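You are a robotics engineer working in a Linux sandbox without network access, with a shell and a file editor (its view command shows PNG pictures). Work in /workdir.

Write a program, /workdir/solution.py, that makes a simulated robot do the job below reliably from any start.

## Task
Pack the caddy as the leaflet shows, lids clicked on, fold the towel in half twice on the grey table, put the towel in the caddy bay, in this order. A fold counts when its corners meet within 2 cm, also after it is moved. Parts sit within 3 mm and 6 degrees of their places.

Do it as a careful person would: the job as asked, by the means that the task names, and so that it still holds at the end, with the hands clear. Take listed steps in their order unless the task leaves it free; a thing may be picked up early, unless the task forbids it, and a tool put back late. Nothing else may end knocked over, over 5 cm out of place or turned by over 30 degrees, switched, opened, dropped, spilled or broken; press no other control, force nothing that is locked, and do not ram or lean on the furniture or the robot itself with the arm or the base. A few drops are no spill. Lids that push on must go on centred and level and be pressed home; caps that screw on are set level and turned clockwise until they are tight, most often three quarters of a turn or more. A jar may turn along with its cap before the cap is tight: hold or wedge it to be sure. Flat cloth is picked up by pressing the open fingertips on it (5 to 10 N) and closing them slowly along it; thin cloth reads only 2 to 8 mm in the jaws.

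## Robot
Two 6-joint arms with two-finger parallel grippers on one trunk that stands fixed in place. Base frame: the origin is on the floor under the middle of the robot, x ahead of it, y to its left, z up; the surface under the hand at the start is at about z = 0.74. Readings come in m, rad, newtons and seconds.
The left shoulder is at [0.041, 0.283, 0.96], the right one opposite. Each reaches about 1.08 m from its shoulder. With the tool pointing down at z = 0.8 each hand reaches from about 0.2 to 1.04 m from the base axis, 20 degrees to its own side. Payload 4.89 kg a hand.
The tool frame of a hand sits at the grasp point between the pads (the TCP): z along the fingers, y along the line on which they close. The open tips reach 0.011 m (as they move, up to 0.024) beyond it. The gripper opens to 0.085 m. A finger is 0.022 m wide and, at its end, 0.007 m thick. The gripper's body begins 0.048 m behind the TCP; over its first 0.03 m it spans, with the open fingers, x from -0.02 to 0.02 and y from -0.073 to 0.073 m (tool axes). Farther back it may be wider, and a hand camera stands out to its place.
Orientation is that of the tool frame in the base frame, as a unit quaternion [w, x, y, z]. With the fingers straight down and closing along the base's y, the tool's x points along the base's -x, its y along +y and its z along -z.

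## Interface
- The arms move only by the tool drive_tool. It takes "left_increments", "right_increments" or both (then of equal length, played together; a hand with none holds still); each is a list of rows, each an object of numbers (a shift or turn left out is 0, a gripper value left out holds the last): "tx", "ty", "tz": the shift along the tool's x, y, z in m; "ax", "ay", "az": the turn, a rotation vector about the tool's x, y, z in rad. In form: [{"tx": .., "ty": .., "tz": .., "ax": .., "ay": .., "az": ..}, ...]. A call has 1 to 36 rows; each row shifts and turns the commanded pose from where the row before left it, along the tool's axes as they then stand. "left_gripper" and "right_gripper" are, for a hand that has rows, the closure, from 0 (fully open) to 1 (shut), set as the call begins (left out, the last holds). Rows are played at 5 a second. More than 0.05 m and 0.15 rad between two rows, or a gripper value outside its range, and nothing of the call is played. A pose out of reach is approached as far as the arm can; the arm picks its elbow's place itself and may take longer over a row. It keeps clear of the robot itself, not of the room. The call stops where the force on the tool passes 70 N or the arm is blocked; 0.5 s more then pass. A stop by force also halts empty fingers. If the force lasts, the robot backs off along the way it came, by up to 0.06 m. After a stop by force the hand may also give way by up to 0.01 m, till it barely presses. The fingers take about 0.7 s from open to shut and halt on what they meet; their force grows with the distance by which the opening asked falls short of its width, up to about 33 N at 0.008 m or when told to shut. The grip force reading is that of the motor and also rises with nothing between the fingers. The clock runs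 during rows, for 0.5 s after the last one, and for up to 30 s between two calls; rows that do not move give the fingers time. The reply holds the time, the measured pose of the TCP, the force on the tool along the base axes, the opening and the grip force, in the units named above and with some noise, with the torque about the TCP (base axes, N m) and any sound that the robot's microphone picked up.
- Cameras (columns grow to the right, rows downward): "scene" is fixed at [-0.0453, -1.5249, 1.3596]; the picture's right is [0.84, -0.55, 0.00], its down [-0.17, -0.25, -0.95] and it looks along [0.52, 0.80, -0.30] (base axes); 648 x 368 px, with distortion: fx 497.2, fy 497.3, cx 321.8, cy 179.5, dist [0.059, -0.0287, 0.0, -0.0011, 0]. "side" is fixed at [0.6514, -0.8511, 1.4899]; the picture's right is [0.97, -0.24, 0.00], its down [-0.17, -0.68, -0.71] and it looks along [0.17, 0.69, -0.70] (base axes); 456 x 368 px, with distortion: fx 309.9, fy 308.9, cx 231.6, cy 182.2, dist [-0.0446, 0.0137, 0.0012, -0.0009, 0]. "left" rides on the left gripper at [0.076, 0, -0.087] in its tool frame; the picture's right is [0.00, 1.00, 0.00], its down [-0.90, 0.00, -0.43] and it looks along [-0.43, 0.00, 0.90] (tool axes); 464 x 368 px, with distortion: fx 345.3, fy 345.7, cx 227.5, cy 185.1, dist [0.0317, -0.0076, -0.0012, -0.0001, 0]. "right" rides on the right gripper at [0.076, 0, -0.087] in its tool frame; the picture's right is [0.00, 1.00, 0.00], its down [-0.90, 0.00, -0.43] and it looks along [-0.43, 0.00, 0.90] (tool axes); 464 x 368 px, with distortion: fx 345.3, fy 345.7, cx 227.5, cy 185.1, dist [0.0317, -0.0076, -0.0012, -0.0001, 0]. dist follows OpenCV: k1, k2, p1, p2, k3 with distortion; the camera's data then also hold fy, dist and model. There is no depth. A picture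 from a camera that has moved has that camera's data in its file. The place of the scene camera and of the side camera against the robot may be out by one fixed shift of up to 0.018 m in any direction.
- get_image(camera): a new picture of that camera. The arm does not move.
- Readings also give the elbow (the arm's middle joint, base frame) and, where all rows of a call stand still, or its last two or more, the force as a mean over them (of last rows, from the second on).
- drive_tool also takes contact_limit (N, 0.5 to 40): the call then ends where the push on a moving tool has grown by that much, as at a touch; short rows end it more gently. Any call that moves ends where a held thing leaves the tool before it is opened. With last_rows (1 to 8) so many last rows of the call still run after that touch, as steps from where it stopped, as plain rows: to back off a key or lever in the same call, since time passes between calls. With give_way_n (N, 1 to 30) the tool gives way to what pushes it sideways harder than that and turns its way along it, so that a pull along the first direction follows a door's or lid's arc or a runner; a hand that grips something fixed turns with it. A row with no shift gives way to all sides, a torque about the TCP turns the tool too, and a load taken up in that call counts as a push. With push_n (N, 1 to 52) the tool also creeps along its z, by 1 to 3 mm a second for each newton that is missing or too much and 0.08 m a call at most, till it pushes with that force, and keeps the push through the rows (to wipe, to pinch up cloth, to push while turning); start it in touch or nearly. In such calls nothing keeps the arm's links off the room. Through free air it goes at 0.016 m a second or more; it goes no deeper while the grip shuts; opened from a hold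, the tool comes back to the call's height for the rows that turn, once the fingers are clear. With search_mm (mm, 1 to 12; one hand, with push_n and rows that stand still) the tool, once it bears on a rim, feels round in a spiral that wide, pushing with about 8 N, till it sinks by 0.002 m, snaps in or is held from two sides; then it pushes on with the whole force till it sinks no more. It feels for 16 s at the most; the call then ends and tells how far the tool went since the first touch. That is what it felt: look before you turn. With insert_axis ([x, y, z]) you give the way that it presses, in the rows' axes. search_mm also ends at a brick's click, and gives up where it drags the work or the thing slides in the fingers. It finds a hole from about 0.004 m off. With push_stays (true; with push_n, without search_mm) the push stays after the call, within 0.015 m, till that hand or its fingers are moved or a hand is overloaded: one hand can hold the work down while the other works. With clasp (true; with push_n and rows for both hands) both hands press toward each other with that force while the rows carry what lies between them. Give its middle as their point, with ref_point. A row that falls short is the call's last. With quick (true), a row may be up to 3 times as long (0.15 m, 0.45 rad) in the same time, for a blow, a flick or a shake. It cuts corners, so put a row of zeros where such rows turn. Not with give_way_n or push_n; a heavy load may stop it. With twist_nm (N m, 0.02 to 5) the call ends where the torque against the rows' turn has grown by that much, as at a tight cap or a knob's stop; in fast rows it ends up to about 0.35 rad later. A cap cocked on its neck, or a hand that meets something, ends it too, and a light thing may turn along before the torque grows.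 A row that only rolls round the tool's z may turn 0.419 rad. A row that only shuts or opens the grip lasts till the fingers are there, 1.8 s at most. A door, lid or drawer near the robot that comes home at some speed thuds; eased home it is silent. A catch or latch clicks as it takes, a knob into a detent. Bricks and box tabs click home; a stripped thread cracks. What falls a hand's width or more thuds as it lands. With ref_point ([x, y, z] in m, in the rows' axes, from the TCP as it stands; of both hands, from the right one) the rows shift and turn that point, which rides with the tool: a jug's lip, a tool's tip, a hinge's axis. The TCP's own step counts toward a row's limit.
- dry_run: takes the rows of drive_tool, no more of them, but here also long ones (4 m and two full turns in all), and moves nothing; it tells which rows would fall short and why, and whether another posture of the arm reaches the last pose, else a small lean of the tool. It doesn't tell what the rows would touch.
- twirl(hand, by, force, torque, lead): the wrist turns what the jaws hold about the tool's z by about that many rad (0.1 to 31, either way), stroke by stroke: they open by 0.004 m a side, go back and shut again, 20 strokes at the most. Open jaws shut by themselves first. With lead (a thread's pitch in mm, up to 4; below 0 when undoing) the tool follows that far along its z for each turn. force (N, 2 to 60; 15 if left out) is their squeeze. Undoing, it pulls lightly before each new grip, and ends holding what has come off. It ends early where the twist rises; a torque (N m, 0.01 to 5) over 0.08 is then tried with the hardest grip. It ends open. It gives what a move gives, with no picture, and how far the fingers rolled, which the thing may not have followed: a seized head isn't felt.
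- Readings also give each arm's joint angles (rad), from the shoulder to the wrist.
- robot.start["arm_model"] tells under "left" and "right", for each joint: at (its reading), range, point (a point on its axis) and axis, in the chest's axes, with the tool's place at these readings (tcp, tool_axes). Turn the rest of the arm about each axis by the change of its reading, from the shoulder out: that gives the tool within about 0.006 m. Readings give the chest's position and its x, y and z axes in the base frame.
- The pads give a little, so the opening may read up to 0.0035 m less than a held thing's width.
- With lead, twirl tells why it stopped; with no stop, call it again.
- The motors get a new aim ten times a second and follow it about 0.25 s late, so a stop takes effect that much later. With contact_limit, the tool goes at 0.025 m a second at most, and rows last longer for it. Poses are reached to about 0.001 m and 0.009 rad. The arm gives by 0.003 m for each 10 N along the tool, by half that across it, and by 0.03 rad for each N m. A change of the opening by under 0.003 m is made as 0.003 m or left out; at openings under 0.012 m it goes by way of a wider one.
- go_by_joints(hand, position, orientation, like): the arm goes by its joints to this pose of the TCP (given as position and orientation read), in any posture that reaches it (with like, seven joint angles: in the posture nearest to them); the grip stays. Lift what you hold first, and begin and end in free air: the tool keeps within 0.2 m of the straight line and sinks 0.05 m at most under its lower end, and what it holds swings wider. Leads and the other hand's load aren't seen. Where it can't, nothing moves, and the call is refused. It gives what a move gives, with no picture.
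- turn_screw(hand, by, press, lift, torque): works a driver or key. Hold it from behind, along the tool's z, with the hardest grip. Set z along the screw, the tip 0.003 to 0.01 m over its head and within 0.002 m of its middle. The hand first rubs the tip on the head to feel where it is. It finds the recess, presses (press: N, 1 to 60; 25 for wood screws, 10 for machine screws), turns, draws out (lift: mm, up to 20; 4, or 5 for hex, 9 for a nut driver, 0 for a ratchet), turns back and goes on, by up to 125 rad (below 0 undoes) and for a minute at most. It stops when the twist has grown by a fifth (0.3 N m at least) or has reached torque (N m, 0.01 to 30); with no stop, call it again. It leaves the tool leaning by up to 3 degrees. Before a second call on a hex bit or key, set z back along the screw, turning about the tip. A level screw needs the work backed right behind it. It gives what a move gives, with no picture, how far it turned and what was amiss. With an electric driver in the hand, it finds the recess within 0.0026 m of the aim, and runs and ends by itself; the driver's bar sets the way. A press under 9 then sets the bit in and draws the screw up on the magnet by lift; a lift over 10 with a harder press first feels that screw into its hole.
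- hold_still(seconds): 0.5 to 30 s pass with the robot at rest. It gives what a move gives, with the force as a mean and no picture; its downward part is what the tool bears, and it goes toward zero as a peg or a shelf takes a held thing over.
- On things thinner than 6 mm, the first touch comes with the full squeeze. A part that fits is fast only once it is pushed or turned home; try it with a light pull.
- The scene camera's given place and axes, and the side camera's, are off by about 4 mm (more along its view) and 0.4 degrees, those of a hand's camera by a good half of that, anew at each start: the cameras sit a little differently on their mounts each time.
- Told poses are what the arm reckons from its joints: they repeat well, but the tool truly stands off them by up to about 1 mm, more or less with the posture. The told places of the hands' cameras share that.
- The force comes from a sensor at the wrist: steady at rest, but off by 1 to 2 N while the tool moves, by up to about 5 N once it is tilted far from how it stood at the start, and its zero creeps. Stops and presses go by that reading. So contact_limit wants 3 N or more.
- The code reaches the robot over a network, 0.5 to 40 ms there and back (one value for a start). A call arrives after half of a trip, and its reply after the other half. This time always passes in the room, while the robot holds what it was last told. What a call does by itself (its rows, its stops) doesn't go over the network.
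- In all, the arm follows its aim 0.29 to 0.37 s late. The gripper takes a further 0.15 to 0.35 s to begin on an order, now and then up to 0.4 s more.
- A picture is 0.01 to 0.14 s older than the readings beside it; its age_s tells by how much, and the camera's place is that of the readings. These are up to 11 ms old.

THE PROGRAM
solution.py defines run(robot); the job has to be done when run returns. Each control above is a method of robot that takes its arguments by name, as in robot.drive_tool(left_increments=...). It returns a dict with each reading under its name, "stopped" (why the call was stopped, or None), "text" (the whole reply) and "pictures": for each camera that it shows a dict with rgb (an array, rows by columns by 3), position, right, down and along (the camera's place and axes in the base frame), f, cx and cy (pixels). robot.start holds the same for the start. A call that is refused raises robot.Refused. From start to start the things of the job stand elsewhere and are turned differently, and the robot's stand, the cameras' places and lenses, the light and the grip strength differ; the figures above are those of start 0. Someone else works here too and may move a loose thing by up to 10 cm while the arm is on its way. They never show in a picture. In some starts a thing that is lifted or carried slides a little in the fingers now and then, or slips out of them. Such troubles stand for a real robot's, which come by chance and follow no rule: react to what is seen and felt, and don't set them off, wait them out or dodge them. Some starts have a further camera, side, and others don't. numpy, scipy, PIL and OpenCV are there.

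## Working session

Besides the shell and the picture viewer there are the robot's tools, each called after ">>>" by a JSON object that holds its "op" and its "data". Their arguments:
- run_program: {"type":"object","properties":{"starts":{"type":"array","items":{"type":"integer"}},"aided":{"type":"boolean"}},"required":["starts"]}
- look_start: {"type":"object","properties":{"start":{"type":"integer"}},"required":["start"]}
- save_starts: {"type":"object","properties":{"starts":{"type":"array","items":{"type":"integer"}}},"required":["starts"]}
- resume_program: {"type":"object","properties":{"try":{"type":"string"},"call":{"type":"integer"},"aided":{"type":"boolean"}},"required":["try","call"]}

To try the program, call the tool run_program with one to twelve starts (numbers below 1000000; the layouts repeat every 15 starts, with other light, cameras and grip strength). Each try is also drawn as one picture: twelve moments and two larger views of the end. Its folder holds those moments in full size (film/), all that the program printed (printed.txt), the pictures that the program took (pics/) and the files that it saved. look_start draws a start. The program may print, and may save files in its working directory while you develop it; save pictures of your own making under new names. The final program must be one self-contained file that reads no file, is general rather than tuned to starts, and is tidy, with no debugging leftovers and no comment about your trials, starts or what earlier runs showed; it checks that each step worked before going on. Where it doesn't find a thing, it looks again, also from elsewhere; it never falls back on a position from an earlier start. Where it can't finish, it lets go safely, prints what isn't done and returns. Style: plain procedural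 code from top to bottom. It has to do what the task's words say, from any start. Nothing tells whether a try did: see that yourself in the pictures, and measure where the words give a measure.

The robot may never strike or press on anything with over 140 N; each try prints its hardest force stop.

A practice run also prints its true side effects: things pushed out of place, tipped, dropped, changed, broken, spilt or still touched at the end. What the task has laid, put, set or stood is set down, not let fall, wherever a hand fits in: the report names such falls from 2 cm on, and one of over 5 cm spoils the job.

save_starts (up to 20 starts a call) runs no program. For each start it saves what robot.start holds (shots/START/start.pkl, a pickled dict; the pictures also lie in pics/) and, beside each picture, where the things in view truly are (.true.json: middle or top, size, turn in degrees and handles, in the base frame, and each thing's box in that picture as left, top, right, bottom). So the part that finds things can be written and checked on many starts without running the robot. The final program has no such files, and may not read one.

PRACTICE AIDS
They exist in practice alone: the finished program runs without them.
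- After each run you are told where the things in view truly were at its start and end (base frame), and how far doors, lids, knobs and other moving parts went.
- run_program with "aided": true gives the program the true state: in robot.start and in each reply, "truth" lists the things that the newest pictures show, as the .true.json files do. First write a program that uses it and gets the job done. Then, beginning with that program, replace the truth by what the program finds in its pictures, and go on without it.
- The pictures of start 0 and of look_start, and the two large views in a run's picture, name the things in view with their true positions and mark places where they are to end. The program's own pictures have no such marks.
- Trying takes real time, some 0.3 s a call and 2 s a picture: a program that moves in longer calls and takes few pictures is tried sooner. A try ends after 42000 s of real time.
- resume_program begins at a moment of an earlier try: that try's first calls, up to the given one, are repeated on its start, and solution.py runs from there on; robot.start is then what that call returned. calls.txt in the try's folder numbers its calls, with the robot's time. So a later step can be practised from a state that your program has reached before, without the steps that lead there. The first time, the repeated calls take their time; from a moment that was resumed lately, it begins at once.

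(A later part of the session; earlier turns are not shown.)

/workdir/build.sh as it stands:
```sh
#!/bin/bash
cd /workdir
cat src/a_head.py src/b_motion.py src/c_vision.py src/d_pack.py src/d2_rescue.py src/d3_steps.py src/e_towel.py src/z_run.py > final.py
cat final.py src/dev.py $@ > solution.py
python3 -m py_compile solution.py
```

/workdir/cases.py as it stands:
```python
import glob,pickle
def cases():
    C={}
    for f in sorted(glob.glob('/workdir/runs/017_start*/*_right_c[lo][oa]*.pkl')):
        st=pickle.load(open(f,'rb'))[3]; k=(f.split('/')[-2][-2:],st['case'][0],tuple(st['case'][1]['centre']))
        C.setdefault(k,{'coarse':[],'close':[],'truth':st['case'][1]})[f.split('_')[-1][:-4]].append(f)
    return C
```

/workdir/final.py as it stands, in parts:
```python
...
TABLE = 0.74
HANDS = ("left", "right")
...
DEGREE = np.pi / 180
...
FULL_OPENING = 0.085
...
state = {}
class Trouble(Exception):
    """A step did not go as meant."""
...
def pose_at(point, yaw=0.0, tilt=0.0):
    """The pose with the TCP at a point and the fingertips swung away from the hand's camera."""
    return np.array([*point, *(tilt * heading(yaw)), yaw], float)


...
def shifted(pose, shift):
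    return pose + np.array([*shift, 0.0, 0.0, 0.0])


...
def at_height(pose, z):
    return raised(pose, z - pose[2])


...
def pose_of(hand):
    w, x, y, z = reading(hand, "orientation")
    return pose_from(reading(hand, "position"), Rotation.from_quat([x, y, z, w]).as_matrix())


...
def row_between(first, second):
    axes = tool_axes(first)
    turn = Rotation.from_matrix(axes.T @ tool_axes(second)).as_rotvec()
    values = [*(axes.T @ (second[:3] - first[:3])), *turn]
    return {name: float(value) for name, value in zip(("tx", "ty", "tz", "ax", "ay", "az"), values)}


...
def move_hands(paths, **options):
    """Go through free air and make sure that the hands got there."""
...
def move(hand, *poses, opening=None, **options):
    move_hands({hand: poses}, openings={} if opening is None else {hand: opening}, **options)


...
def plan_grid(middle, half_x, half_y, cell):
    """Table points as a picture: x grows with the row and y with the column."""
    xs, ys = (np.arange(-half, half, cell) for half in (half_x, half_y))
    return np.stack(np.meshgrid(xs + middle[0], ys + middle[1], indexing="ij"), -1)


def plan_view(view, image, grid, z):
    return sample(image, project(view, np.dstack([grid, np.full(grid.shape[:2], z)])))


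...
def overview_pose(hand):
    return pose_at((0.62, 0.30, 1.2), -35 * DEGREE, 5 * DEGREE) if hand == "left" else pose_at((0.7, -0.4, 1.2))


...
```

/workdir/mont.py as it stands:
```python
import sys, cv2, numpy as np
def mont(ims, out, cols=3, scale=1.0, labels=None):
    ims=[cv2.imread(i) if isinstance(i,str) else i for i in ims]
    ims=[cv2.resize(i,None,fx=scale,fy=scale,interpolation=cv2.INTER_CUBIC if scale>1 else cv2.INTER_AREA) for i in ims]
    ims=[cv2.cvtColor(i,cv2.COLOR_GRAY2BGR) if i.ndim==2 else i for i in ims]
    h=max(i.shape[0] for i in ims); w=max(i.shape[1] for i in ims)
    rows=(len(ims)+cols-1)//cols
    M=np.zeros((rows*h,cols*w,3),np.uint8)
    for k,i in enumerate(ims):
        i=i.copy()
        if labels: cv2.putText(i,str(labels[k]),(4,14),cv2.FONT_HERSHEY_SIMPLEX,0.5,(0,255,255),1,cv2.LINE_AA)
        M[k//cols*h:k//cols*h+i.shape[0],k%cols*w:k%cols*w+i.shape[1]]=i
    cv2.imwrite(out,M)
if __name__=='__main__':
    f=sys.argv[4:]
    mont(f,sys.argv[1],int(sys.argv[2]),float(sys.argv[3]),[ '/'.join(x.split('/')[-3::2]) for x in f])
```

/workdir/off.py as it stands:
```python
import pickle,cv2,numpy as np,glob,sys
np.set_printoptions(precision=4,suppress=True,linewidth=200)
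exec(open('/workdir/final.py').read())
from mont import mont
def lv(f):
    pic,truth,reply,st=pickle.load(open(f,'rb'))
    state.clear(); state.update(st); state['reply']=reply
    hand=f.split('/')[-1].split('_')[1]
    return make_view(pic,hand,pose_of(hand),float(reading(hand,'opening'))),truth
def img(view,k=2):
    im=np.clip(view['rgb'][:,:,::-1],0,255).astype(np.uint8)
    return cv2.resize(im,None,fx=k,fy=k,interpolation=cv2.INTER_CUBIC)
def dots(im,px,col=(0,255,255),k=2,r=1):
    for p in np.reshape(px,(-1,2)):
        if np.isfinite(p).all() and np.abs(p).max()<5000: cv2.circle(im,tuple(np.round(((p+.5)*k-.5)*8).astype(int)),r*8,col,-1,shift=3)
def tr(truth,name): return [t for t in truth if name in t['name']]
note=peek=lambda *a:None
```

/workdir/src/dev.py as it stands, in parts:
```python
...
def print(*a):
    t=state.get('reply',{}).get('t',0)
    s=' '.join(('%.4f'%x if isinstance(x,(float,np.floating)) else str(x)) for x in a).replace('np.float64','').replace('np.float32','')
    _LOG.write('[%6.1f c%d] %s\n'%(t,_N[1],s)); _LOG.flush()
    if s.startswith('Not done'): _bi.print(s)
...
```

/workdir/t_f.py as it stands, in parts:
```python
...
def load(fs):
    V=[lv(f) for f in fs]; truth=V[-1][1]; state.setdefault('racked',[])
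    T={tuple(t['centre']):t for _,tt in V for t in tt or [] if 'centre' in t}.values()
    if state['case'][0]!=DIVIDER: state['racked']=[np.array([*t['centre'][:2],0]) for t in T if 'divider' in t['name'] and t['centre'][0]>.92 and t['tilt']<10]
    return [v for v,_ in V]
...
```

```bash
cd /workdir && grep -h -B3 "fell short" runs/019_start79/log.txt runs/019_start81/log.txt runs/019_start83/log.txt | grep "!" | cut -c1-420 | head -8; grep -E "seize|FOUND" runs/019_start74/log.txt | sed 's/array(//g; s/  */ /g' | cut -c1-200 | head -12; cat t_r.py t_f.py t_model.py | head -120
```

```text
[ 107.6 c68] FOUND ('divider', 'grey') [ 0.9321 -0.364 0.7733] tilt 87 TRUE [([0.932, -0.362, 0.772], 90)]
[ 107.6 c68] seize ('right', [ 0.945 , -0.3638, 0.7983, 0.0475, -0.0042, 0.0054]), 0.017, 0.003) off ([ 0.014 , 0.0197, 0.7741, 0. , -0.9425, 0. ]), (0.6283185307179591))
[ 149.5 c88] FOUND ('divider', 'grey') [ 0.713 -0.3013 0.7455] tilt 90 TRUE [([0.714, -0.3, 0.746], 90)]
[ 149.5 c88] seize ('right', [ 0.7085, -0.3035, 0.762 , -0. , -0. , 0.4497]), 0.077, 0.063) off ([-0.005, -0. , 0.758, 0. , 0. , 0. ]), (0.0))
[ 202.5 c110] FOUND ('divider', 'grey') [ 0.6006 -0.0311 0.7415] tilt 90 TRUE [([0.601, -0.03, 0.742], 90)]
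[ 202.5 c110] seize ('right', [ 0.5628, -0.0244, 0.7415, 1.5464, -0.276 , 1.3942]), 0.017, 0.003) off ([ 0. , -0.0326, 0.7818, -0. , 1.0123, 0. ]), (0.5585053606381858))
[ 360.1 c194] FOUND ('bottle', 'green') [ 0.7593 -0.2471 0.8274] tilt 2 TRUE [([0.759, -0.246, 0.814], 0)]
[ 360.1 c194] seize ('right', [ 0.7588, -0.2497, 0.9077, 0.0055, 0.0335, 0.0113]), 0.055, 0.041) off ([-0. , 0. , 0.8884, -0. , 0. , 0. ]), (0.0))
[ 397.0 c213] FOUND ('bottle', 'green') [ 0.7597 -0.245 0.8233] tilt 4 TRUE [([0.759, -0.246, 0.814], 0)]
[ 397.0 c213] seize ('right', [ 0.7592, -0.2466, 0.8507, 0.0186, 0.0586, 0.2169]), 0.066, 0.052) off ([ 0. , 0. , 0.8355, -0. , -0. , 0. ]), (0.0))
exec(open('/workdir/fake.py').read())
from cases import cases
import os
_c=carry
def show(p): return '[%s lean %d,%d yaw %d]'%(np.round(p[:3],3),*np.round(np.degrees(p[3:])))
for k,c in cases().items():
    if k[1][0] not in sys.argv[1].split(',') or len(sys.argv)>2 and k[0] not in sys.argv[2].split(','): continue
    thing=k[1]; lie=pickle.load(open('v/lie_%s_%s.pkl'%(k[0],thing[0]),'rb'))
    if length(lie[:3,3]-c['truth']['centre'])>0.02: continue
    st=pickle.load(open(c['close'][-1],'rb'))[3]; robot=Fake(); state.clear(); state.update(st); state.update(robot=robot,reply=robot.start,fallen={thing:lie[:3,3]},held=None)
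    state.setdefault('racked',[]); state['loose'].pop(thing,None)
    if thing!=DIVIDER: state['racked']=[]
    if thing[0] in('lid','stopwatch'): state['loose']={a:b for a,b in state['loose'].items() if a[0]!='bottle'}; state['stowed']=set(BOTTLES); state['filled']=[-.068,0,.068]
    out='%s %s tilt %d at %s'%(k[0],thing[0],np.degrees(np.arccos(lie[2,2])),np.round(lie[:3,3],3))
    for n in range(3):
        lie=at_rest(thing,lie); t=time.time(); plan=plan_rescue(thing,lie); dt=time.time()-t
        if not plan and thing==DIVIDER: lie=straightened(lie); plan=plan_rescue(thing,lie)
        if not plan: out+='\n    NO PLAN %.0fs'%dt; break
        hand,g,o,w=plan; grip=in_tool(g,lie); low,off=lowering(thing,grip,o)
        out+='\n    %s %s w %.3f %.0fs'%(hand,show(g),w,dt)
        grips=lambda h,w:True
        try:
            seize(thing,lie,plan)
            if thing==DIVIDER and fits_slot(hand,grip,w):
                out+=' DIRECT tilt %d'%np.degrees(tilt_in(grip)); carry(holding_divider(slot(.068),.088)); break
            _rel=release; P=[]
            def release(): P.append(raised(pose_of(hand),.015)); _rel()
            put_down(); release=_rel
        except Trouble as e: out+=' TROUBLE '+str(e); break
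        out+=' -> %s off %d'%(show(P[0]),np.degrees(off))
        if thing!=DIVIDER: break
        lie=lie_of(tool_axes(P[0]),P[0][:3])@grip; up=lie[:3,1]*np.sign(lie[2,1]); lie[:3,:3]=Rotation.align_vectors([0,0,1],up)[0].as_matrix()@lie[:3,:3]; lie[2,3]=TABLE+.0015
    print(out,flush=True)
exec(open('off.py').read())
import time
from cases import cases
def load(fs):
    V=[lv(f) for f in fs]; truth=V[-1][1]; state.setdefault('racked',[])
    T={tuple(t['centre']):t for _,tt in V for t in tt or [] if 'centre' in t}.values()
    if state['case'][0]!=DIVIDER: state['racked']=[np.array([*t['centre'][:2],0]) for t in T if 'divider' in t['name'] and t['centre'][0]>.92 and t['tilt']<10]
    return [v for v,_ in V]
rows=[]
if __name__=='__main__':
  for k,c in cases().items():
    if k[1][0]!=sys.argv[1] or len(sys.argv)>2 and k[0] not in sys.argv[2].split(','): continue
    out=''
    for st in('coarse','close'):
        V=load(c[st]); t=time.time(); lie,sc=best_lie(V,k[1],*((slot(0.0),{'divider': 0.2, 'stopwatch': 0.35}.get(k[1][0], 1.0)) if st=='coarse' else (np.add(c['truth']['centre'],.03),.12))); up=np.degrees(np.arccos(lie[2,2]))
        cen=lie[:3,3]+(0.0085*lie[:3,2] if k[1][0]=='lid' else 0)
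        out+=' | %s %.2f err %s tilt %d (%d) %ds'%(st,sc,np.round(1000*(cen-c['truth']['centre'])).astype(int),up,c['truth']['tilt'],time.time()-t)
    print(k[0],k[1][1],out,flush=True); pickle.dump(lie,open('v/lie_%s_%s.pkl'%(k[0],k[1][0]),'wb'))
    r=[]
    for v in V:
        p=project(v,c['truth']['centre']).round().astype(int); h={'divider':85,'bottle':120}.get(k[1][0],60); im=img(v,2)
        dots(im,project(v,lying_points(lie,corners_of(k[1][0]))),r=2)
        im=np.pad(im,((400,400),(400,400),(0,0)))[2*(p[1]-h)+400:2*(p[1]+h)+400,2*(p[0]-h)+400:2*(p[0]+h)+400]
        r.append(cv2.resize(im[::-1,::-1],(170,170),interpolation=cv2.INTER_AREA))
    rows.append(np.hstack(r)); cv2.putText(rows[-1],k[0],(2,16),0,.6,(0,255,255),2)
  if len(rows)%2: rows.append(rows[0]*0)
  cv2.imwrite('v/%s.png'%sys.argv[1],np.vstack([np.hstack(rows[i:i+2]) for i in range(0,len(rows),2)]))
exec(open('/workdir/off.py').read())
names='x0 x1 hw bay xr px0 px1 py ph bias top'.split()
P0=np.array([-.097,.165,.1375,.04,.094,-.065,.011,-.1935,.012,0,.06])
def shape(P):
    x0,x1,hw,bay,xr,px0,px1,py,ph,b,top=P
    def bp(a,b,c,d,hs,n):
        out=[]
        for z in hs:
            cs=np.array([(a,c,z),(b,c,z),(b,d,z),(a,d,z)])
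            out.append(np.concatenate([np.linspace(p,q,m,endpoint=False) for p,q,m in zip(cs,np.roll(cs,-1,0),n*2)]))
        return out
    return [bp(x0,.1,-hw,hw,(TABLE,TABLE+bay),[40,55]),bp(xr,x1,-hw,hw,(TABLE,TABLE+top),[14,55]),bp(px0,px1,py,-.135,(TABLE,TABLE+ph),[15,12])]
def mids(P): return np.concatenate([(r+np.roll(r,-1,0))/2 for part in shape(P) for r in part])
S=[]
for d in sorted(glob.glob(sys.argv[1])):
    lv(sorted(glob.glob(d+'/*pick_divider.pkl'))[0]); st=dict(state)
    vs=[]
    for f in sorted(glob.glob(d+'/*calibrate.pkl')):
        v,t=lv(f); vs.append(v)
    S.append(dict(vs=vs,x=np.r_[st['caddy'],st['mount']['right']],t=tr(t,'caddy bay')[0]['top']))
P=P0.copy()
for it in range(2):
    M=[]
    allm=mids(P)
    for s in S:
        state['mount']['right']=s['x'][3:]; m=[]
        for v in s['vs']:
            pts,px,n=outline(v,shape(P),s['x'][:3]); o=find_edges(v,'blue',px,n,3); k=np.isfinite(o)
            idx=np.array([np.argmin(length(allm-p)) for p in pts[k]])
            m.append((v,idx,(px+o[:,None]*n)[k],n[k]))
        M.append(m)
    pri=np.array([2e-4,2e-4,2e-4,.01,.003,.003,.003,.003,.005,1,2e-4])
    def res(x):
        P=x[:11]; am=mids(P); out=[(P-P0)/pri]
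        for i,m in enumerate(M):
            y=x[11+9*i:20+9*i]; state['mount']['right']=y[3:]
            out.append(y[3:]/np.array([.003]*3+[.006]*3))
            for v,idx,e,n in m: out.append(((project(v,placed(y[:3],am[idx]))-e)*n).sum(1)+P[9])
        return np.concatenate(out)
    r=least_squares(res,np.r_[P,np.concatenate([s['x'] for s in S])],loss='cauchy',f_scale=.5,x_scale='jac')
    P=r.x[:11]
    for i,s in enumerate(S): s['x']=r.x[11+9*i:20+9*i]
    print(dict(zip(names,P.round(5))),np.median(np.abs(r.fun)))
for s in S: print(s['x'][:3],s['x'][3:]*1000,s['t'])
```

```bash
cd /workdir && grep -B4 "fell short" runs/019_start79/log.txt | cut -c1-700 | head -14; ls runs/019_start79 | head -20; sed -n 138,142p runs/019_start79/calls.txt | cut -c1-600; sed -n 110,116p runs/019_start74/calls.txt | cut -c1-300; cat fake.py cases.py
```

```text
[ 236.1 c128] put_down -> 
[ 251.0 c138] lie ('divider', 'grey') 0.7700 [ 0.6031 -0.1491  0.7431] axes [-1.     -0.0026  0.0022] [-0.0021 -0.0089 -1.    ]
[ 251.0 c138] FOUND ('divider', 'grey') [ 0.6031 -0.1491  0.7415] tilt 90 TRUE [([0.604, -0.149, 0.742], 90)]
[ 251.0 c138] seize ('right', array([ 0.5648, -0.1492,  0.7415,  1.5708,  0.0041,  1.5734]), 0.017, 0.003) off (array([-0.    , -0.0326,  0.7818,  0.    ,  1.0123,  0.    ]), (0.5585053606381858))
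[ 261.2 c139] Trying again: the right hand fell short of its goal
--
[ 271.3 c144] find_dividers -> []
[ 285.9 c154] lie ('divider', 'grey') 0.7700 [ 0.6033 -0.1492  0.7435] axes [-0.9998 -0.0082  0.0155] [0.0155 0.0018 0.9999]
[ 285.9 c154] FOUND ('divider', 'grey') [ 0.6033 -0.1492  0.7415] tilt 90 TRUE [([0.604, -0.149, 0.742], 90)]
[ 285.9 c154] seize ('right', array([ 0.5649, -0.1496,  0.7415,  1.5707,  0.013 ,  1.5791]), 0.017, 0.003) off (array([-0.    , -0.0326,  0.7818,  0.    ,  1.0123,  0.    ]), (0.5585053606381856))
[ 294.9 c155] Trying again: the right hand fell short of its goal
003_right_view_from.pkl
005_right_calibrate.pkl
007_right_calibrate.pkl
009_right_calibrate.pkl
011_right_calibrate.pkl
013_right_calibrate.pkl
015_right_view_from.pkl
017_right_view_from.pkl
019_right_view_from.pkl
021_right_pick_divider.pkl
029_right_insert_divider.pkl
046_right_view_from.pkl
048_right_pick_divider.pkl
054_right_insert_divider.pkl
064_right_view_from.pkl
066_right_pick_divider.pkl
077_right_view_from.pkl
079_right_view_from.pkl
080_left_locate.pkl
082_right_view_from.pkl
138 251.0 s get_image
139 261.2 s drive_tool
140 262.1 s drive_tool
141 267.3 s drive_tool
142 267.3 s get_image
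110 202.5 s get_image
111 213.6 s drive_tool
112 214.5 s drive_tool
113 216.5 s drive_tool
114 217.6 s drive_tool
115 218.6 s drive_tool
116 219.7 s drive_tool
# kinematic stand-in: catches coding errors and reach problems offline (no physics, no real pictures)
import json,sys,time,pickle
import numpy as np
src=open('/workdir/final.py').read()
exec(src); np.set_printoptions(precision=3,suppress=True,linewidth=200)
note=lambda *a:None
LOG=[]
class Fake:
    def __init__(s):
        s.p={'left':np.array([.58,.21,1.06]),'right':np.array([.68,-.38,1.04])}; s.R={h:POINTING_DOWN.copy() for h in HANDS}; s.o={h:.085 for h in HANDS}; s.t=0; s.start=s.rep()
    def rep(s):
        r={'text':'heard: snap','stopped':None,'t':s.t}
        for h in HANDS:
            x,y,z,w=Rotation.from_matrix(s.R[h]).as_quat(); r.update({h+'_position':s.p[h].copy(),h+'_orientation':[w,x,y,z],h+'_opening':s.o[h],h+'_force':[0,0,0]})
        return r
    def drive_tool(s,**k):
        n=0
        for h in HANDS:
            if h+'_gripper' in k:
                s.o[h]=.085*(1-k[h+'_gripper'])
                if len(k[h+'_increments'])==1 and s.o[h]<.06 and round(s.o[h]+.008,4) in (NECK,LID_WIDTH,WATCH_LENGTH,WATCH_WIDTH): s.o[h]+=.008
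                if s.o[h]<.002: s.o[h]=.0058
            rows=k.get(h+'_increments',[]); n=max(n,len(rows))
            for r in rows:
                d=np.array([r.get(a,0) for a in('tx','ty','tz')]); a=np.array([r.get(a,0) for a in('ax','ay','az')])
                assert length(d)<=.05 and length(a)<=.15,(d,a)
                s.p[h]=s.p[h]+s.R[h]@d; s.R[h]=s.R[h]@Rotation.from_rotvec(a).as_matrix()
                state['reply']=s.rep(); pose=pose_of(h); LOG.append((h,pose,state['held'] and state['held']['thing']))
                if spare_reach(h,pose)<0: print('  out of reach',h,pose,spare_reach(h,pose),sys._getframe(4).f_code.co_name)
        s.t+=n*.2+.5
        return s.rep()
def layout(s):
    T=json.load(open(f'/workdir/shots/{s}/pics/000_scene.true.json'))['things']; g=lambda n:[x for x in T if x['name']==n]
    b=g('caddy bay')[0]; robot=Fake(); state.clear()
    state.update(robot=robot,reply=robot.start,heard='',held=None,mouth={},order=list(COLOURS),caddy=np.array([*b['top'][:2],np.radians(b['yaw']+90)]),rack=np.array([*g('caddy divider')[1]['centre'][:2],0]),stowed=set(),loose={},racked=[],filled=[-.068,0,.068],fallen={},edge=.595)
    tw=g('towel')[0]; cs=np.array(tw['corners'])[:,:2]; state['towel']=np.concatenate([np.linspace(a,b,8) for a,b in zip(cs,np.roll(cs,1,0))]); state['tw']=tw; state['bay0']=np.array(b['top'][:2])
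    for k,n in(('bottle','sports bottle'),('lid','bottle lid')):
        for c,x in zip(COLOURS,g(n)): state['loose'][k,c]=np.array([*x['centre'][:2],0])
    w=g('black stopwatch')[0]; state['loose'][WATCH]=np.array([*w['centre'][:2],wrapped(np.radians(w['yaw']+90))])
import glob,pickle
def cases():
    C={}
    for f in sorted(glob.glob('/workdir/runs/017_start*/*_right_c[lo][oa]*.pkl')):
        st=pickle.load(open(f,'rb'))[3]; k=(f.split('/')[-2][-2:],st['case'][0],tuple(st['case'][1]['centre']))
        C.setdefault(k,{'coarse':[],'close':[],'truth':st['case'][1]})[f.split('_')[-1][:-4]].append(f)
    return C
```

```bash
cd /workdir && cat > src/x9.py <<'EOF'

def pack():
    move_hands({hand: [at_height(pose_of(hand), 1.1), overview_pose(hand)] for hand in HANDS}, openings={hand: FULL_OPENING for hand in HANDS})
    R=state['robot'].r
    for y in np.arange(-0.95,0.3,0.06):
        for yaw in (90,-90):
            for z in (0.7415,):
                goal=np.array([0.52,y,z,np.pi/2,0,yaw*DEGREE])
                move('right',pose_at((0.62,np.clip(y,-0.8,0.05),1.05),yaw*DEGREE)) if False else None
                here=pose_of('right'); pts=[here,pose_at((0.62,y,1.0),yaw*DEGREE)]
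                pts+=[pts[1]+(at_height(goal,0.96)-pts[1])*k/4 for k in range(1,5)]+[goal,shifted(goal,(0.045,0,0))]
                try:
                    r=R.dry_run(right_increments=[row_between(a,b) for a,b in zip(pts,pts[1:])])
                    print(round(y,2),yaw,[k for k in r if k!='text'] if y<-0.94 else '',r['text'][:600].replace('\n',' | '))
                except R.Refused as e: print('refused',e)
    print(state['robot'].start['arm_model']['right'])
    raise Trouble('end')
EOF
./build.sh src/x9.py
```

```text
(no output)
```

>>> {"op": "run_program", "data": {"starts": [0], "aided": true}}

```text
start 0: the program ran to its end; ended at 4 s after 43 calls; force stops 0; side effects: none; picture: runs/020_start0/film.png
truly, at the start (base frame, m): training caddy middle [0.761, -0.401, 0.77], turned -96.0 degrees; caddy divider middle [0.965, -0.324, 0.782], turned -90.0 degrees; caddy divider middle [0.965, -0.36, 0.782], turned -90.0 degrees; caddy divider middle [0.965, -0.396, 0.782], turned -90.0 degrees; black stopwatch middle [0.979, -0.491, 0.75], turned 51.0 degrees; sports bottle middle [0.974, -0.049, 0.81], turned -85.0 degrees; sports bottle middle [0.888, 0.075, 0.81], turned -27.0 degrees; sports bottle middle [0.688, -0.097, 0.81], turned 63.0 degrees; sports bottle middle [0.865, -0.153, 0.81], turned 165.0 degrees; bottle lid middle [0.695, 0.067, 0.757], turned -177.0 degrees; bottle lid middle [0.953, -0.162, 0.757], turned 137.0 degrees; bottle lid middle [0.793, 0.036, 0.757], turned -35.0 degrees; bottle lid middle [0.786, -0.068, 0.757], turned 29.0 degrees; towel middle [0.829, 0.267, 0.755], its own corners [[0.889, 0.351, 0.743], [0.908, 0.199, 0.743], [0.805, 0.199, 0.796], [0.671, 0.371, 0.743]], 42% lying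 open; grey table top [0.945, -0.125, 0.74], turned -90.0 degrees; caddy bay top [0.73, -0.37, 0.744], turned -96.0 degrees
truly, at the end (base frame, m): training caddy middle [0.761, -0.401, 0.77], turned -96.0 degrees; caddy divider middle [0.965, -0.324, 0.782], turned -90.0 degrees; caddy divider middle [0.965, -0.36, 0.782], turned -90.0 degrees; caddy divider middle [0.965, -0.396, 0.782], turned -90.0 degrees; black stopwatch middle [0.979, -0.491, 0.75], turned 51.0 degrees; sports bottle middle [0.974, -0.049, 0.81], turned -85.0 degrees; sports bottle middle [0.888, 0.075, 0.81], turned -27.0 degrees; sports bottle middle [0.688, -0.097, 0.81], turned 63.0 degrees; sports bottle middle [0.865, -0.153, 0.81], turned 165.0 degrees; bottle lid middle [0.695, 0.067, 0.757], turned -177.0 degrees; bottle lid middle [0.953, -0.162, 0.757], turned 137.0 degrees; bottle lid middle [0.793, 0.036, 0.757], turned -35.0 degrees; bottle lid middle [0.786, -0.068, 0.757], turned 29.0 degrees; towel middle [0.829, 0.267, 0.755], its own corners [[0.889, 0.351, 0.743], [0.908, 0.199, 0.743], [0.805, 0.199, 0.796], [0.671, 0.371, 0.743]], 42% lying open; grey table top [0.945, -0.125, 0.74], turned -90.0 degrees; caddy bay top [0.73, -0.37, 0.744], turned -96.0 degrees
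Not done: end
```

```bash
cd /workdir && cut -c1-330 runs/020_start0/log.txt | sed 's/^\[[^]]*\]//' | head -44; grep -o "'range.\{30\}" runs/020_start0/log.txt
```

```text
 -0.9500 90 ['stopped', 'every row is in reach', 'truth', 'pictures'] every row is in reach
 -0.9500 -90 ['stopped', 'every row is in reach', 'truth', 'pictures'] every row is in reach
 -0.8900 90  every row is in reach
 -0.8900 -90  every row is in reach
 -0.8300 90  every row is in reach
 -0.8300 -90  every row is in reach
 -0.7700 90  every row is in reach
 -0.7700 -90  every row is in reach
 -0.7100 90  right hand would fall short: row 6, 7 (row 6: joint 4 at its end (1 is at the shoulder); short by 0.088 m and 0.035 rad; another posture of the arm reaches the last pose)
 -0.7100 -90  right hand would fall short: row 6, 7 (row 6: joint 4 at its end (1 is at the shoulder); short by 0.088 m and 0.035 rad; another posture of the arm reaches the last pose)
 -0.6500 90  right hand would fall short: row 6, 7 (row 6: joint 4 at its end (1 is at the shoulder); short by 0.198 m and 0.017 rad; another posture of the arm reaches the last pose)
 -0.6500 -90  right hand would fall short: row 6, 7 (row 6: joint 4 at its end (1 is at the shoulder); short by 0.198 m and 0.017 rad; another posture of the arm reaches the last pose)
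 -0.5900 90  right hand would fall short: row 5, 6, 7 (row 5: joint 4 at its end (1 is at the shoulder); short by 0.004 m and 0.052 rad; another posture of the arm reaches the last pose)
 -0.5900 -90  right hand would fall short: row 5, 6, 7 (row 5: joint 4 at its end (1 is at the shoulder); short by 0.004 m and 0.052 rad; another posture of the arm reaches the last pose)
 -0.5300 90  right hand would fall short: row 5, 6, 7 (row 5: joint 4 at its end (1 is at the shoulder); short by 0.008 m and 0.105 rad; another posture of the arm reaches the last pose)
 -0.5300 -90  right hand would fall short: row 5, 6, 7 (row 5: joint 4 at its end (1 is at the shoulder); short by 0.008 m and 0.105 rad; another posture of the arm reaches the last pose)
 -0.4700 90  right hand would fall short: row 5, 6, 7 (row 5: joint 4 at its end (1 is at the shoulder); short by 0.012 m and 0.157 rad; another posture of the arm reaches the last pose)
 -0.4700 -90  right hand would fall short: row 5, 6, 7 (row 5: joint 4 at its end (1 is at the shoulder); short by 0.012 m and 0.157 rad; another posture of the arm reaches the last pose)
 -0.4100 90  right hand would fall short: row 5, 6, 7 (row 5: joint 4 at its end (1 is at the shoulder); short by 0.012 m and 0.175 rad; another posture of the arm reaches the last pose)
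 -0.4100 -90  right hand would fall short: row 5, 6, 7 (row 5: joint 4 at its end (1 is at the shoulder); short by 0.012 m and 0.175 rad; another posture of the arm reaches the last pose)
 -0.3500 90  right hand would fall short: row 5, 6, 7 (row 5: joint 4 at its end (1 is at the shoulder); short by 0.012 m and 0.175 rad; another posture of the arm reaches the last pose)
 -0.3500 -90  right hand would fall short: row 5, 6, 7 (row 5: joint 4 at its end (1 is at the shoulder); short by 0.012 m and 0.175 rad; another posture of the arm reaches the last pose)
 -0.2900 90  right hand would fall short: row 5, 6, 7 (row 5: joint 4 at its end (1 is at the shoulder); short by 0.009 m and 0.122 rad; another posture of the arm reaches the last pose)
 -0.2900 -90  right hand would fall short: row 5, 6, 7 (row 5: joint 4 at its end (1 is at the shoulder); short by 0.009 m and 0.122 rad; another posture of the arm reaches the last pose)
 -0.2300 90  right hand would fall short: row 5, 6, 7 (row 5: joint 4 at its end (1 is at the shoulder); short by 0.004 m and 0.052 rad; another posture of the arm reaches the last pose)
 -0.2300 -90  right hand would fall short: row 5, 6, 7 (row 5: joint 4 at its end (1 is at the shoulder); short by 0.004 m and 0.052 rad; another posture of the arm reaches the last pose)
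 -0.1700 90  right hand would fall short: row 6, 7 (row 6: joint 4 at its end (1 is at the shoulder); short by 0.197 m and 0.0 rad; another posture of the arm reaches the last pose)
 -0.1700 -90  right hand would fall short: row 6, 7 (row 6: joint 4 at its end (1 is at the shoulder); short by 0.197 m and 0.0 rad; another posture of the arm reaches the last pose)
 -0.1100 90  right hand would fall short: row 6, 7 (row 6: joint 4 at its end (1 is at the shoulder); short by 0.119 m and 0.0 rad; another posture of the arm reaches the last pose)
 -0.1100 -90  right hand would fall short: row 6, 7 (row 6: joint 4 at its end (1 is at the shoulder); short by 0.119 m and 0.0 rad; another posture of the arm reaches the last pose)
 -0.0500 90  every row is in reach
 -0.0500 -90  every row is in reach
 0.0100 90  every row is in reach
 0.0100 -90  every row is in reach
 0.0700 90  every row is in reach
 0.0700 -90  every row is in reach
 0.1300 90  every row is in reach
 0.1300 -90  every row is in reach
 0.1900 90  every row is in reach
 0.1900 -90  every row is in reach
 0.2500 90  right hand would fall short: row 1, 2, 3, 4, 5, 6, 7 (row 1: the arm would meet the other arm; short by 0.04 m and 0.087 rad; another posture of the arm reaches the last pose)
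 0.2500 -90  right hand would fall short: row 1, 2, 3, 4, 5, 6, 7 (row 1: the arm would meet the other arm; short by 0.04 m and 0.087 rad; another posture of the arm reaches the last pose)
 {'at': [-0.15638, 0.30194, 0.0, 1.49365, 1.79734, 1.56975, -0.15638], 'range': [[-2.96706, 2.96706], [-1.65806, 1.95477], [0.0, 0.0], [0.03491, 2.86234], [-1.15192, 4.76475], [-2.96706, 2.96706], [-3.05433, 3.05433]], 'point': [[0.06, -0.42, 0.0], [0.0815, -0.2837, 0.0], [0.0815, -0.2837, 0.0], [0.1859, -0.4328, 0.40
 Not done: end
'range': [[-2.96706, 2.96706], [-1.6
```

```bash
cd /workdir && cat > t_v.py <<'EOF'
exec(open('off.py').read())
# usage: t_v.py out run_start:lo-hi ...
rows=[]
for a in sys.argv[2:]:
    d,r=a.split(':'); lo,hi=map(int,r.split('-'))
    fs=[f for f in sorted(glob.glob('runs/%s/*.pkl'%d.replace('_','_start'))) if lo<=int(f.split('/')[-1][:3])<=hi][:5]
    ims=[cv2.resize(img(lv(f)[0],1)[::-1,::-1],(348,276),interpolation=cv2.INTER_AREA) for f in fs]
    ims+=[ims[0]*0]*(5-len(ims)); row=np.hstack(ims).copy(); cv2.putText(row,a,(2,16),0,.6,(0,255,255),2); rows.append(row)
cv2.imwrite('v/%s.png'%sys.argv[1],np.vstack(rows))
EOF
python3 t_v.py a 019_77:146-155 019_80:129-138 019_81:65-74 019_83:36-45; grep -E "c(4[4-9]|[5-7][0-9])\]" runs/019_start81/log.txt | grep -v "stops so" | cut -c1-170 | head;  grep -E "c(2[0-9]|[34][0-9])\]" runs/019_start83/log.txt | grep -v "stops so" | cut -c1-170 | head
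```

```text
[  72.8 c44] DROPPED ('divider', 'grey') [ 0.9486 -0.3116  0.908   0.2589 -0.0004 -0.0104] 0.0900
[  72.8 c44] Trying again: the grey divider slipped out of the fingers
[  76.4 c47] find_caddy -> [ 0.7386 -0.3172 -0.0636]
[  80.3 c49] find_dividers -> [array([ 0.9653, -0.2738,  0.0009])]
[ 105.0 c64] lie ('divider', 'grey') 0.5600 [ 0.975  -0.2722  0.8002] axes [-0.6819  0.0125 -0.7313] [-0.0274  0.9987  0.0426]
[ 128.2 c74] lie ('divider', 'grey') 0.6300 [ 0.9783 -0.2743  0.7986] axes [ 0.896  -0.0043 -0.4441] [0.0141 0.9997 0.0187]
[ 128.2 c74] FOUND ('divider', 'grey') [ 0.9783 -0.2743  0.7986] tilt 116 TRUE [([0.965, -0.274, 0.782], 0)]
[ 128.2 c74] seize ('right', array([ 0.9621, -0.2748,  0.8356,  0.4127,  0.0119, -0.018 ]), 0.017, 0.003) off (array([-0.    , -0.0343,  0.7835,  0.    ,  1.0123,  0.    
[  40.3 c25]    ! move<move<pick_divider<insert_divider ['stopped in row 5 (right hand): the held thing left the tool; the commanded pose is now the measured one']
[  40.3 c25] Trying again: the grey divider slipped out of the fingers
[  44.1 c28] find_caddy -> [ 0.7251 -0.3897 -0.0702]
[  48.0 c30] find_dividers -> [array([ 0.9646, -0.4104, -0.0012]), array([ 0.9645, -0.3743, -0.0009])]
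[  72.6 c45] lie ('divider', 'grey') 0.6000 [ 0.978  -0.4098  0.8001] axes [0.6303 0.0031 0.7764] [ 0.0021  1.     -0.0057]
[  72.6 c45] FOUND ('divider', 'grey') [ 0.978  -0.4098  0.8001] tilt 39 TRUE [([0.965, -0.41, 0.782], 0)]
[  72.6 c45] seize ('right', array([ 0.9822, -0.4096,  0.8349,  0.1908, -0.006 , -0.0016]), 0.017, 0.003) off (array([ 0.0107, -0.0295,  0.7798,  0.    ,  1.0821,  0.    
```

View /workdir/v/a.png

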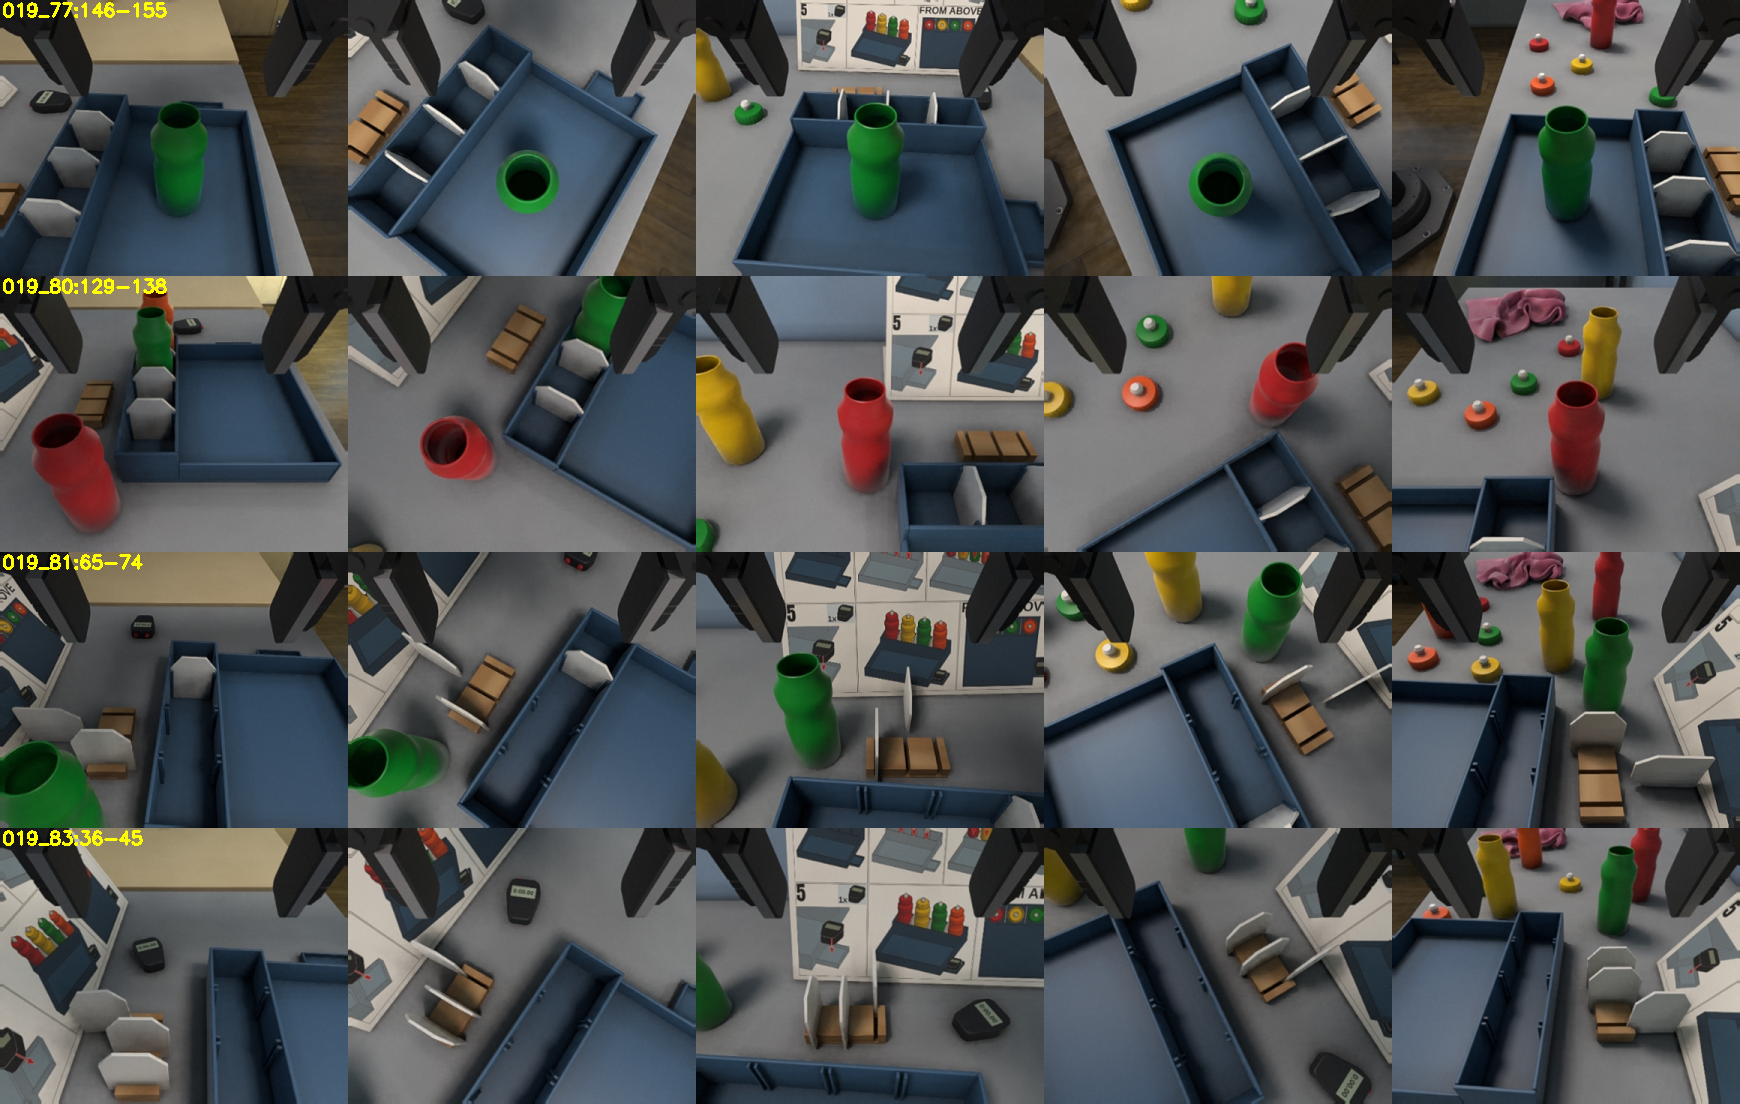

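```bash
cd /workdir && cat > cases19.py <<'EOF'
import glob,pickle,re,sys,numpy as np
NM={'divider':'divider','stopwatch':'stopwatch','lid':'bottle lid','bottle':'sports bottle'}
def cases19(pat='019_start*'):
    C=[]
    for d in sorted(glob.glob('/workdir/runs/'+pat)):
        fs={int(f.split('/')[-1][:3]):f for f in glob.glob(d+'/*_right_view_from.pkl')}
        last=None
        for l in open(d+'/log.txt'):
            m=re.match(r"\[ *[\d.]+ c(\d+)\] lie \('(\w+)', '(\w+)'\) ([\d.]+) \[([^\]]*)\]",l)
            if not m: continue
            c=int(m[1]); F=[fs[k] for k in range(c-8,c+1,2) if k in fs]
            if len(F)<5: continue
            T={}
            for f in F:
                for t in pickle.load(open(f,'rb'))[1] or []:
                    if NM[m[2]] in t['name'] and 'centre' in t and not any(np.linalg.norm(np.subtract(k,t['centre']))<.004 for k in T): T[tuple(t['centre'])]=t
            st=pickle.load(open(F[-1],'rb')); thing=(m[2],m[3])
            pose=np.array(st[2]['right_position'])
            C.append(dict(run=d.split('/')[-1],call=c,thing=thing,score=float(m[4]),found=np.array(m[5].split(),float),files=F,truth=list(T.values())))
    return C
if __name__=='__main__':
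    C=cases19(); pickle.dump(C,open('v/c19.pkl','wb'))
    for i,c in enumerate(C):
        st=pickle.load(open(c['files'][-1],'rb'))[3]
        print(i,c['run'][-2:],c['call'],c['thing'][0],c['score'],c['found'].round(3),[(t['centre'],t['tilt']) for t in c['truth'] if c['thing'][0]=='divider' and (t['tilt']>3 or abs(t['centre'][2]-.782)>.002 or t['centre'][0]>.98) or c['thing'][0]!='divider' and np.linalg.norm(t['centre'][:2]-c['found'][:2])<.07])
EOF
python3 cases19.py | awk 'NR>0' | cut -c1-170 | awk '{k=$2" "$4" "$NF" "$(NF-1)" "$(NF-2)" "$(NF-3); if(!(k in s)) print; s[k]=1}'
```

```text
0 72 47 divider 0.85 [ 0.854 -0.402  0.818] [([0.853, -0.403, 0.817], 47)]
1 72 292 lid 0.94 [ 0.887 -0.179  0.749] [([0.887, -0.18, 0.757], 0)]
2 73 112 bottle 0.76 [ 0.822 -0.196  0.765] [([0.821, -0.184, 0.767], 90)]
4 73 143 bottle 0.91 [ 0.748 -0.363  0.797] [([0.748, -0.363, 0.794], 68)]
5 73 164 bottle 0.4 [ 0.738 -0.486  0.788] [([0.73, -0.444, 0.814], 0)]
6 73 182 bottle 0.38 [ 0.97  -0.309  0.816] []
8 73 218 bottle 0.37 [ 0.966 -0.269  0.812] []
10 73 257 bottle 0.38 [ 0.964 -0.267  0.811] []
11 73 275 bottle 0.38 [ 0.967 -0.268  0.81 ] []
13 73 314 bottle 0.37 [ 0.964 -0.267  0.81 ] []
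14 73 332 bottle 0.38 [ 0.966 -0.268  0.811] []
15 73 350 bottle 0.37 [ 0.967 -0.268  0.811] []
17 73 389 bottle 0.36 [ 0.964 -0.268  0.812] []
18 73 407 bottle 0.37 [ 0.969 -0.272  0.81 ] []
19 73 425 bottle 0.38 [ 0.975 -0.307  0.814] []
20 74 68 divider 0.68 [ 0.932 -0.364  0.773] [([0.932, -0.362, 0.772], 90)]
21 74 88 divider 0.81 [ 0.713 -0.301  0.747] [([0.714, -0.3, 0.746], 90)]
22 74 110 divider 0.77 [ 0.601 -0.031  0.743] [([0.601, -0.03, 0.742], 90)]
23 74 194 bottle 0.62 [ 0.759 -0.247  0.827] [([0.759, -0.246, 0.814], 0)]
25 74 234 bottle 0.4 [ 0.716 -0.362  0.801] [([0.718, -0.316, 0.814], 0)]
26 74 252 bottle 0.36 [0.892 0.113 0.813] []
37 75 92 divider 0.68 [ 1.015 -0.286  0.743] [([1.015, -0.285, 0.742], 90)]
39 75 115 divider 0.68 [ 0.996 -0.251  0.742] [([0.996, -0.251, 0.742], 90)]
40 75 128 divider 0.69 [ 0.96  -0.238  0.742] [([0.96, -0.238, 0.742], 90)]
41 75 141 divider 0.69 [ 0.972 -0.244  0.743] [([0.973, -0.244, 0.742], 90)]
42 75 154 divider 0.69 [ 0.986 -0.24   0.743] [([0.987, -0.24, 0.742], 90)]
43 75 167 divider 0.71 [ 0.959 -0.216  0.742] [([0.958, -0.216, 0.742], 90)]
44 75 185 divider 0.69 [ 0.976 -0.232  0.742] [([0.976, -0.232, 0.742], 90)]
45 75 198 divider 0.71 [ 0.983 -0.271  0.742] [([0.983, -0.27, 0.742], 90)]
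47 75 224 divider 0.71 [ 0.983 -0.271  0.743] [([0.983, -0.271, 0.742], 90)]
48 75 237 divider 0.69 [ 0.977 -0.231  0.742] [([0.977, -0.232, 0.742], 90)]
49 75 250 divider 0.72 [ 0.971 -0.27   0.743] [([0.971, -0.27, 0.742], 90)]
50 75 364 lid 0.93 [ 0.786 -0.201  0.762] [([0.787, -0.208, 0.755], 136)]
51 75 383 lid 0.98 [ 0.735 -0.354  0.753] [([0.736, -0.354, 0.761], 0)]
52 76 155 bottle 0.8 [ 1.048 -0.025  0.766] [([1.048, -0.026, 0.767], 91)]
54 76 187 bottle 0.76 [ 0.751 -0.422  0.774] [([0.751, -0.423, 0.771], 91)]
55 76 206 bottle 0.44 [ 0.723 -0.451  0.818] [([0.72, -0.408, 0.814], 0)]
68 77 69 divider 0.84 [ 0.86  -0.399  0.818] [([0.861, -0.399, 0.817], 45)]
69 77 134 bottle 0.64 [ 0.776 -0.313  0.827] [([0.777, -0.314, 0.814], 0)]
70 77 155 bottle 0.44 [ 0.742 -0.429  0.807] [([0.738, -0.394, 0.814], 0)]
86 78 226 lid 0.94 [ 0.844 -0.25   0.748] [([0.845, -0.251, 0.757], 0)]
87 78 382 stopwatch 0.71 [ 0.702 -0.69   0.752] [([0.703, -0.69, 0.75], 180)]
90 78 430 stopwatch 0.63 [ 0.73  -0.431  0.767] [([0.732, -0.431, 0.766], 90)]
91 78 451 stopwatch 0.66 [ 0.739 -0.484  0.757] [([0.74, -0.486, 0.754], 180)]
92 78 472 stopwatch 0.65 [ 0.722 -0.47   0.76 ] [([0.724, -0.469, 0.754], 0)]
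93 79 94 divider 0.67 [ 0.99  -0.349  0.743] [([0.991, -0.349, 0.742], 90)]
95 79 117 divider 0.7 [ 0.952 -0.349  0.743] [([0.953, -0.35, 0.742], 90)]
96 79 138 divider 0.77 [ 0.603 -0.149  0.743] [([0.604, -0.149, 0.742], 90)]
98 79 289 lid 0.9 [ 0.754 -0.349  0.755] [([0.754, -0.348, 0.761], 0)]
99 80 138 bottle 0.56 [ 0.924 -0.137  0.825] [([0.924, -0.136, 0.81], 0)]
101 80 182 bottle 0.36 [ 0.747 -0.254  0.795] [([0.747, -0.301, 0.814], 0)]
114 81 64 divider 0.56 [ 0.975 -0.272  0.8  ] [([1.039, -0.317, 0.772], 90)]
116 81 95 divider 0.87 [ 0.726 -0.31   0.748] [([0.727, -0.31, 0.746], 90), ([1.039, -0.317, 0.772], 90)]
122 81 285 bottle 0.75 [ 0.73  -0.224  0.773] [([0.731, -0.223, 0.771], 91)]
124 81 316 bottle 0.34 [ 0.746 -0.355  0.782] [([0.739, -0.311, 0.814], 0)]
125 81 334 bottle 0.27 [0.706 0.096 0.814] []
127 81 370 bottle 0.28 [0.724 0.127 0.808] []
128 81 391 bottle 0.3 [0.721 0.122 0.809] []
130 81 427 bottle 0.3 [0.701 0.142 0.81 ] []
131 82 179 lid 0.92 [0.8   0.017 0.748] [([0.799, 0.016, 0.757], 0)]
133 82 257 lid 0.3 [ 0.874 -0.331  0.864] [([0.869, -0.392, 0.889], 0)]
134 82 275 lid 0.93 [ 0.746 -0.053  0.762] [([0.748, -0.059, 0.755], 136)]
135 82 297 lid 0.98 [ 0.734 -0.345  0.752] [([0.734, -0.345, 0.761], 0)]
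136 82 443 stopwatch 0.67 [ 0.766 -0.659  0.751] [([0.766, -0.66, 0.75], 0)]
138 83 45 divider 0.6 [ 0.978 -0.41   0.8  ] [([1.012, -0.445, 0.78], 4)]
139 83 66 divider 0.85 [ 0.719 -0.351  0.748] [([0.721, -0.351, 0.746], 90), ([1.012, -0.445, 0.78], 4)]
148 83 269 bottle 0.73 [ 0.948 -0.34   0.811] [([0.948, -0.34, 0.81], 36)]
149 83 291 bottle 0.46 [ 0.736 -0.356  0.809] [([0.73, -0.394, 0.814], 0)]
150 83 309 bottle 0.27 [ 0.699 -0.078  0.823] []
151 83 327 bottle 0.26 [ 0.697 -0.08   0.82 ] []
152 83 345 bottle 0.3 [ 0.716 -0.082  0.81 ] []
153 83 366 bottle 0.27 [ 0.698 -0.101  0.817] []
154 83 384 bottle 0.26 [ 0.699 -0.103  0.819] []
156 83 420 bottle 0.28 [ 0.698 -0.082  0.819] []
```

```bash
cd /workdir && cat > t_u.py <<'EOF'
exec(open('off.py').read())
ims=[]
for s in range(72,84):
    v,_=lv('runs/019_start%d/017_right_view_from.pkl'%s); r=state['rack']
    g=plan_grid((r[0]+.08,r[1]-.075),.1,.3,.001); im=np.clip(plan_view(v,v['rgb'],g,TABLE),0,255).astype(np.uint8)[:,:,::-1].copy()
    for dx in (.065,.1): im[int((dx+.02)*1000),::4]=(0,0,255)
    ims.append(im[::-1,::-1])
cv2.imwrite('v/a.png',np.vstack([np.hstack(ims[i:i+3]) for i in range(0,12,3)]))
EOF
python3 t_u.py
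```

```text
(no output)
```

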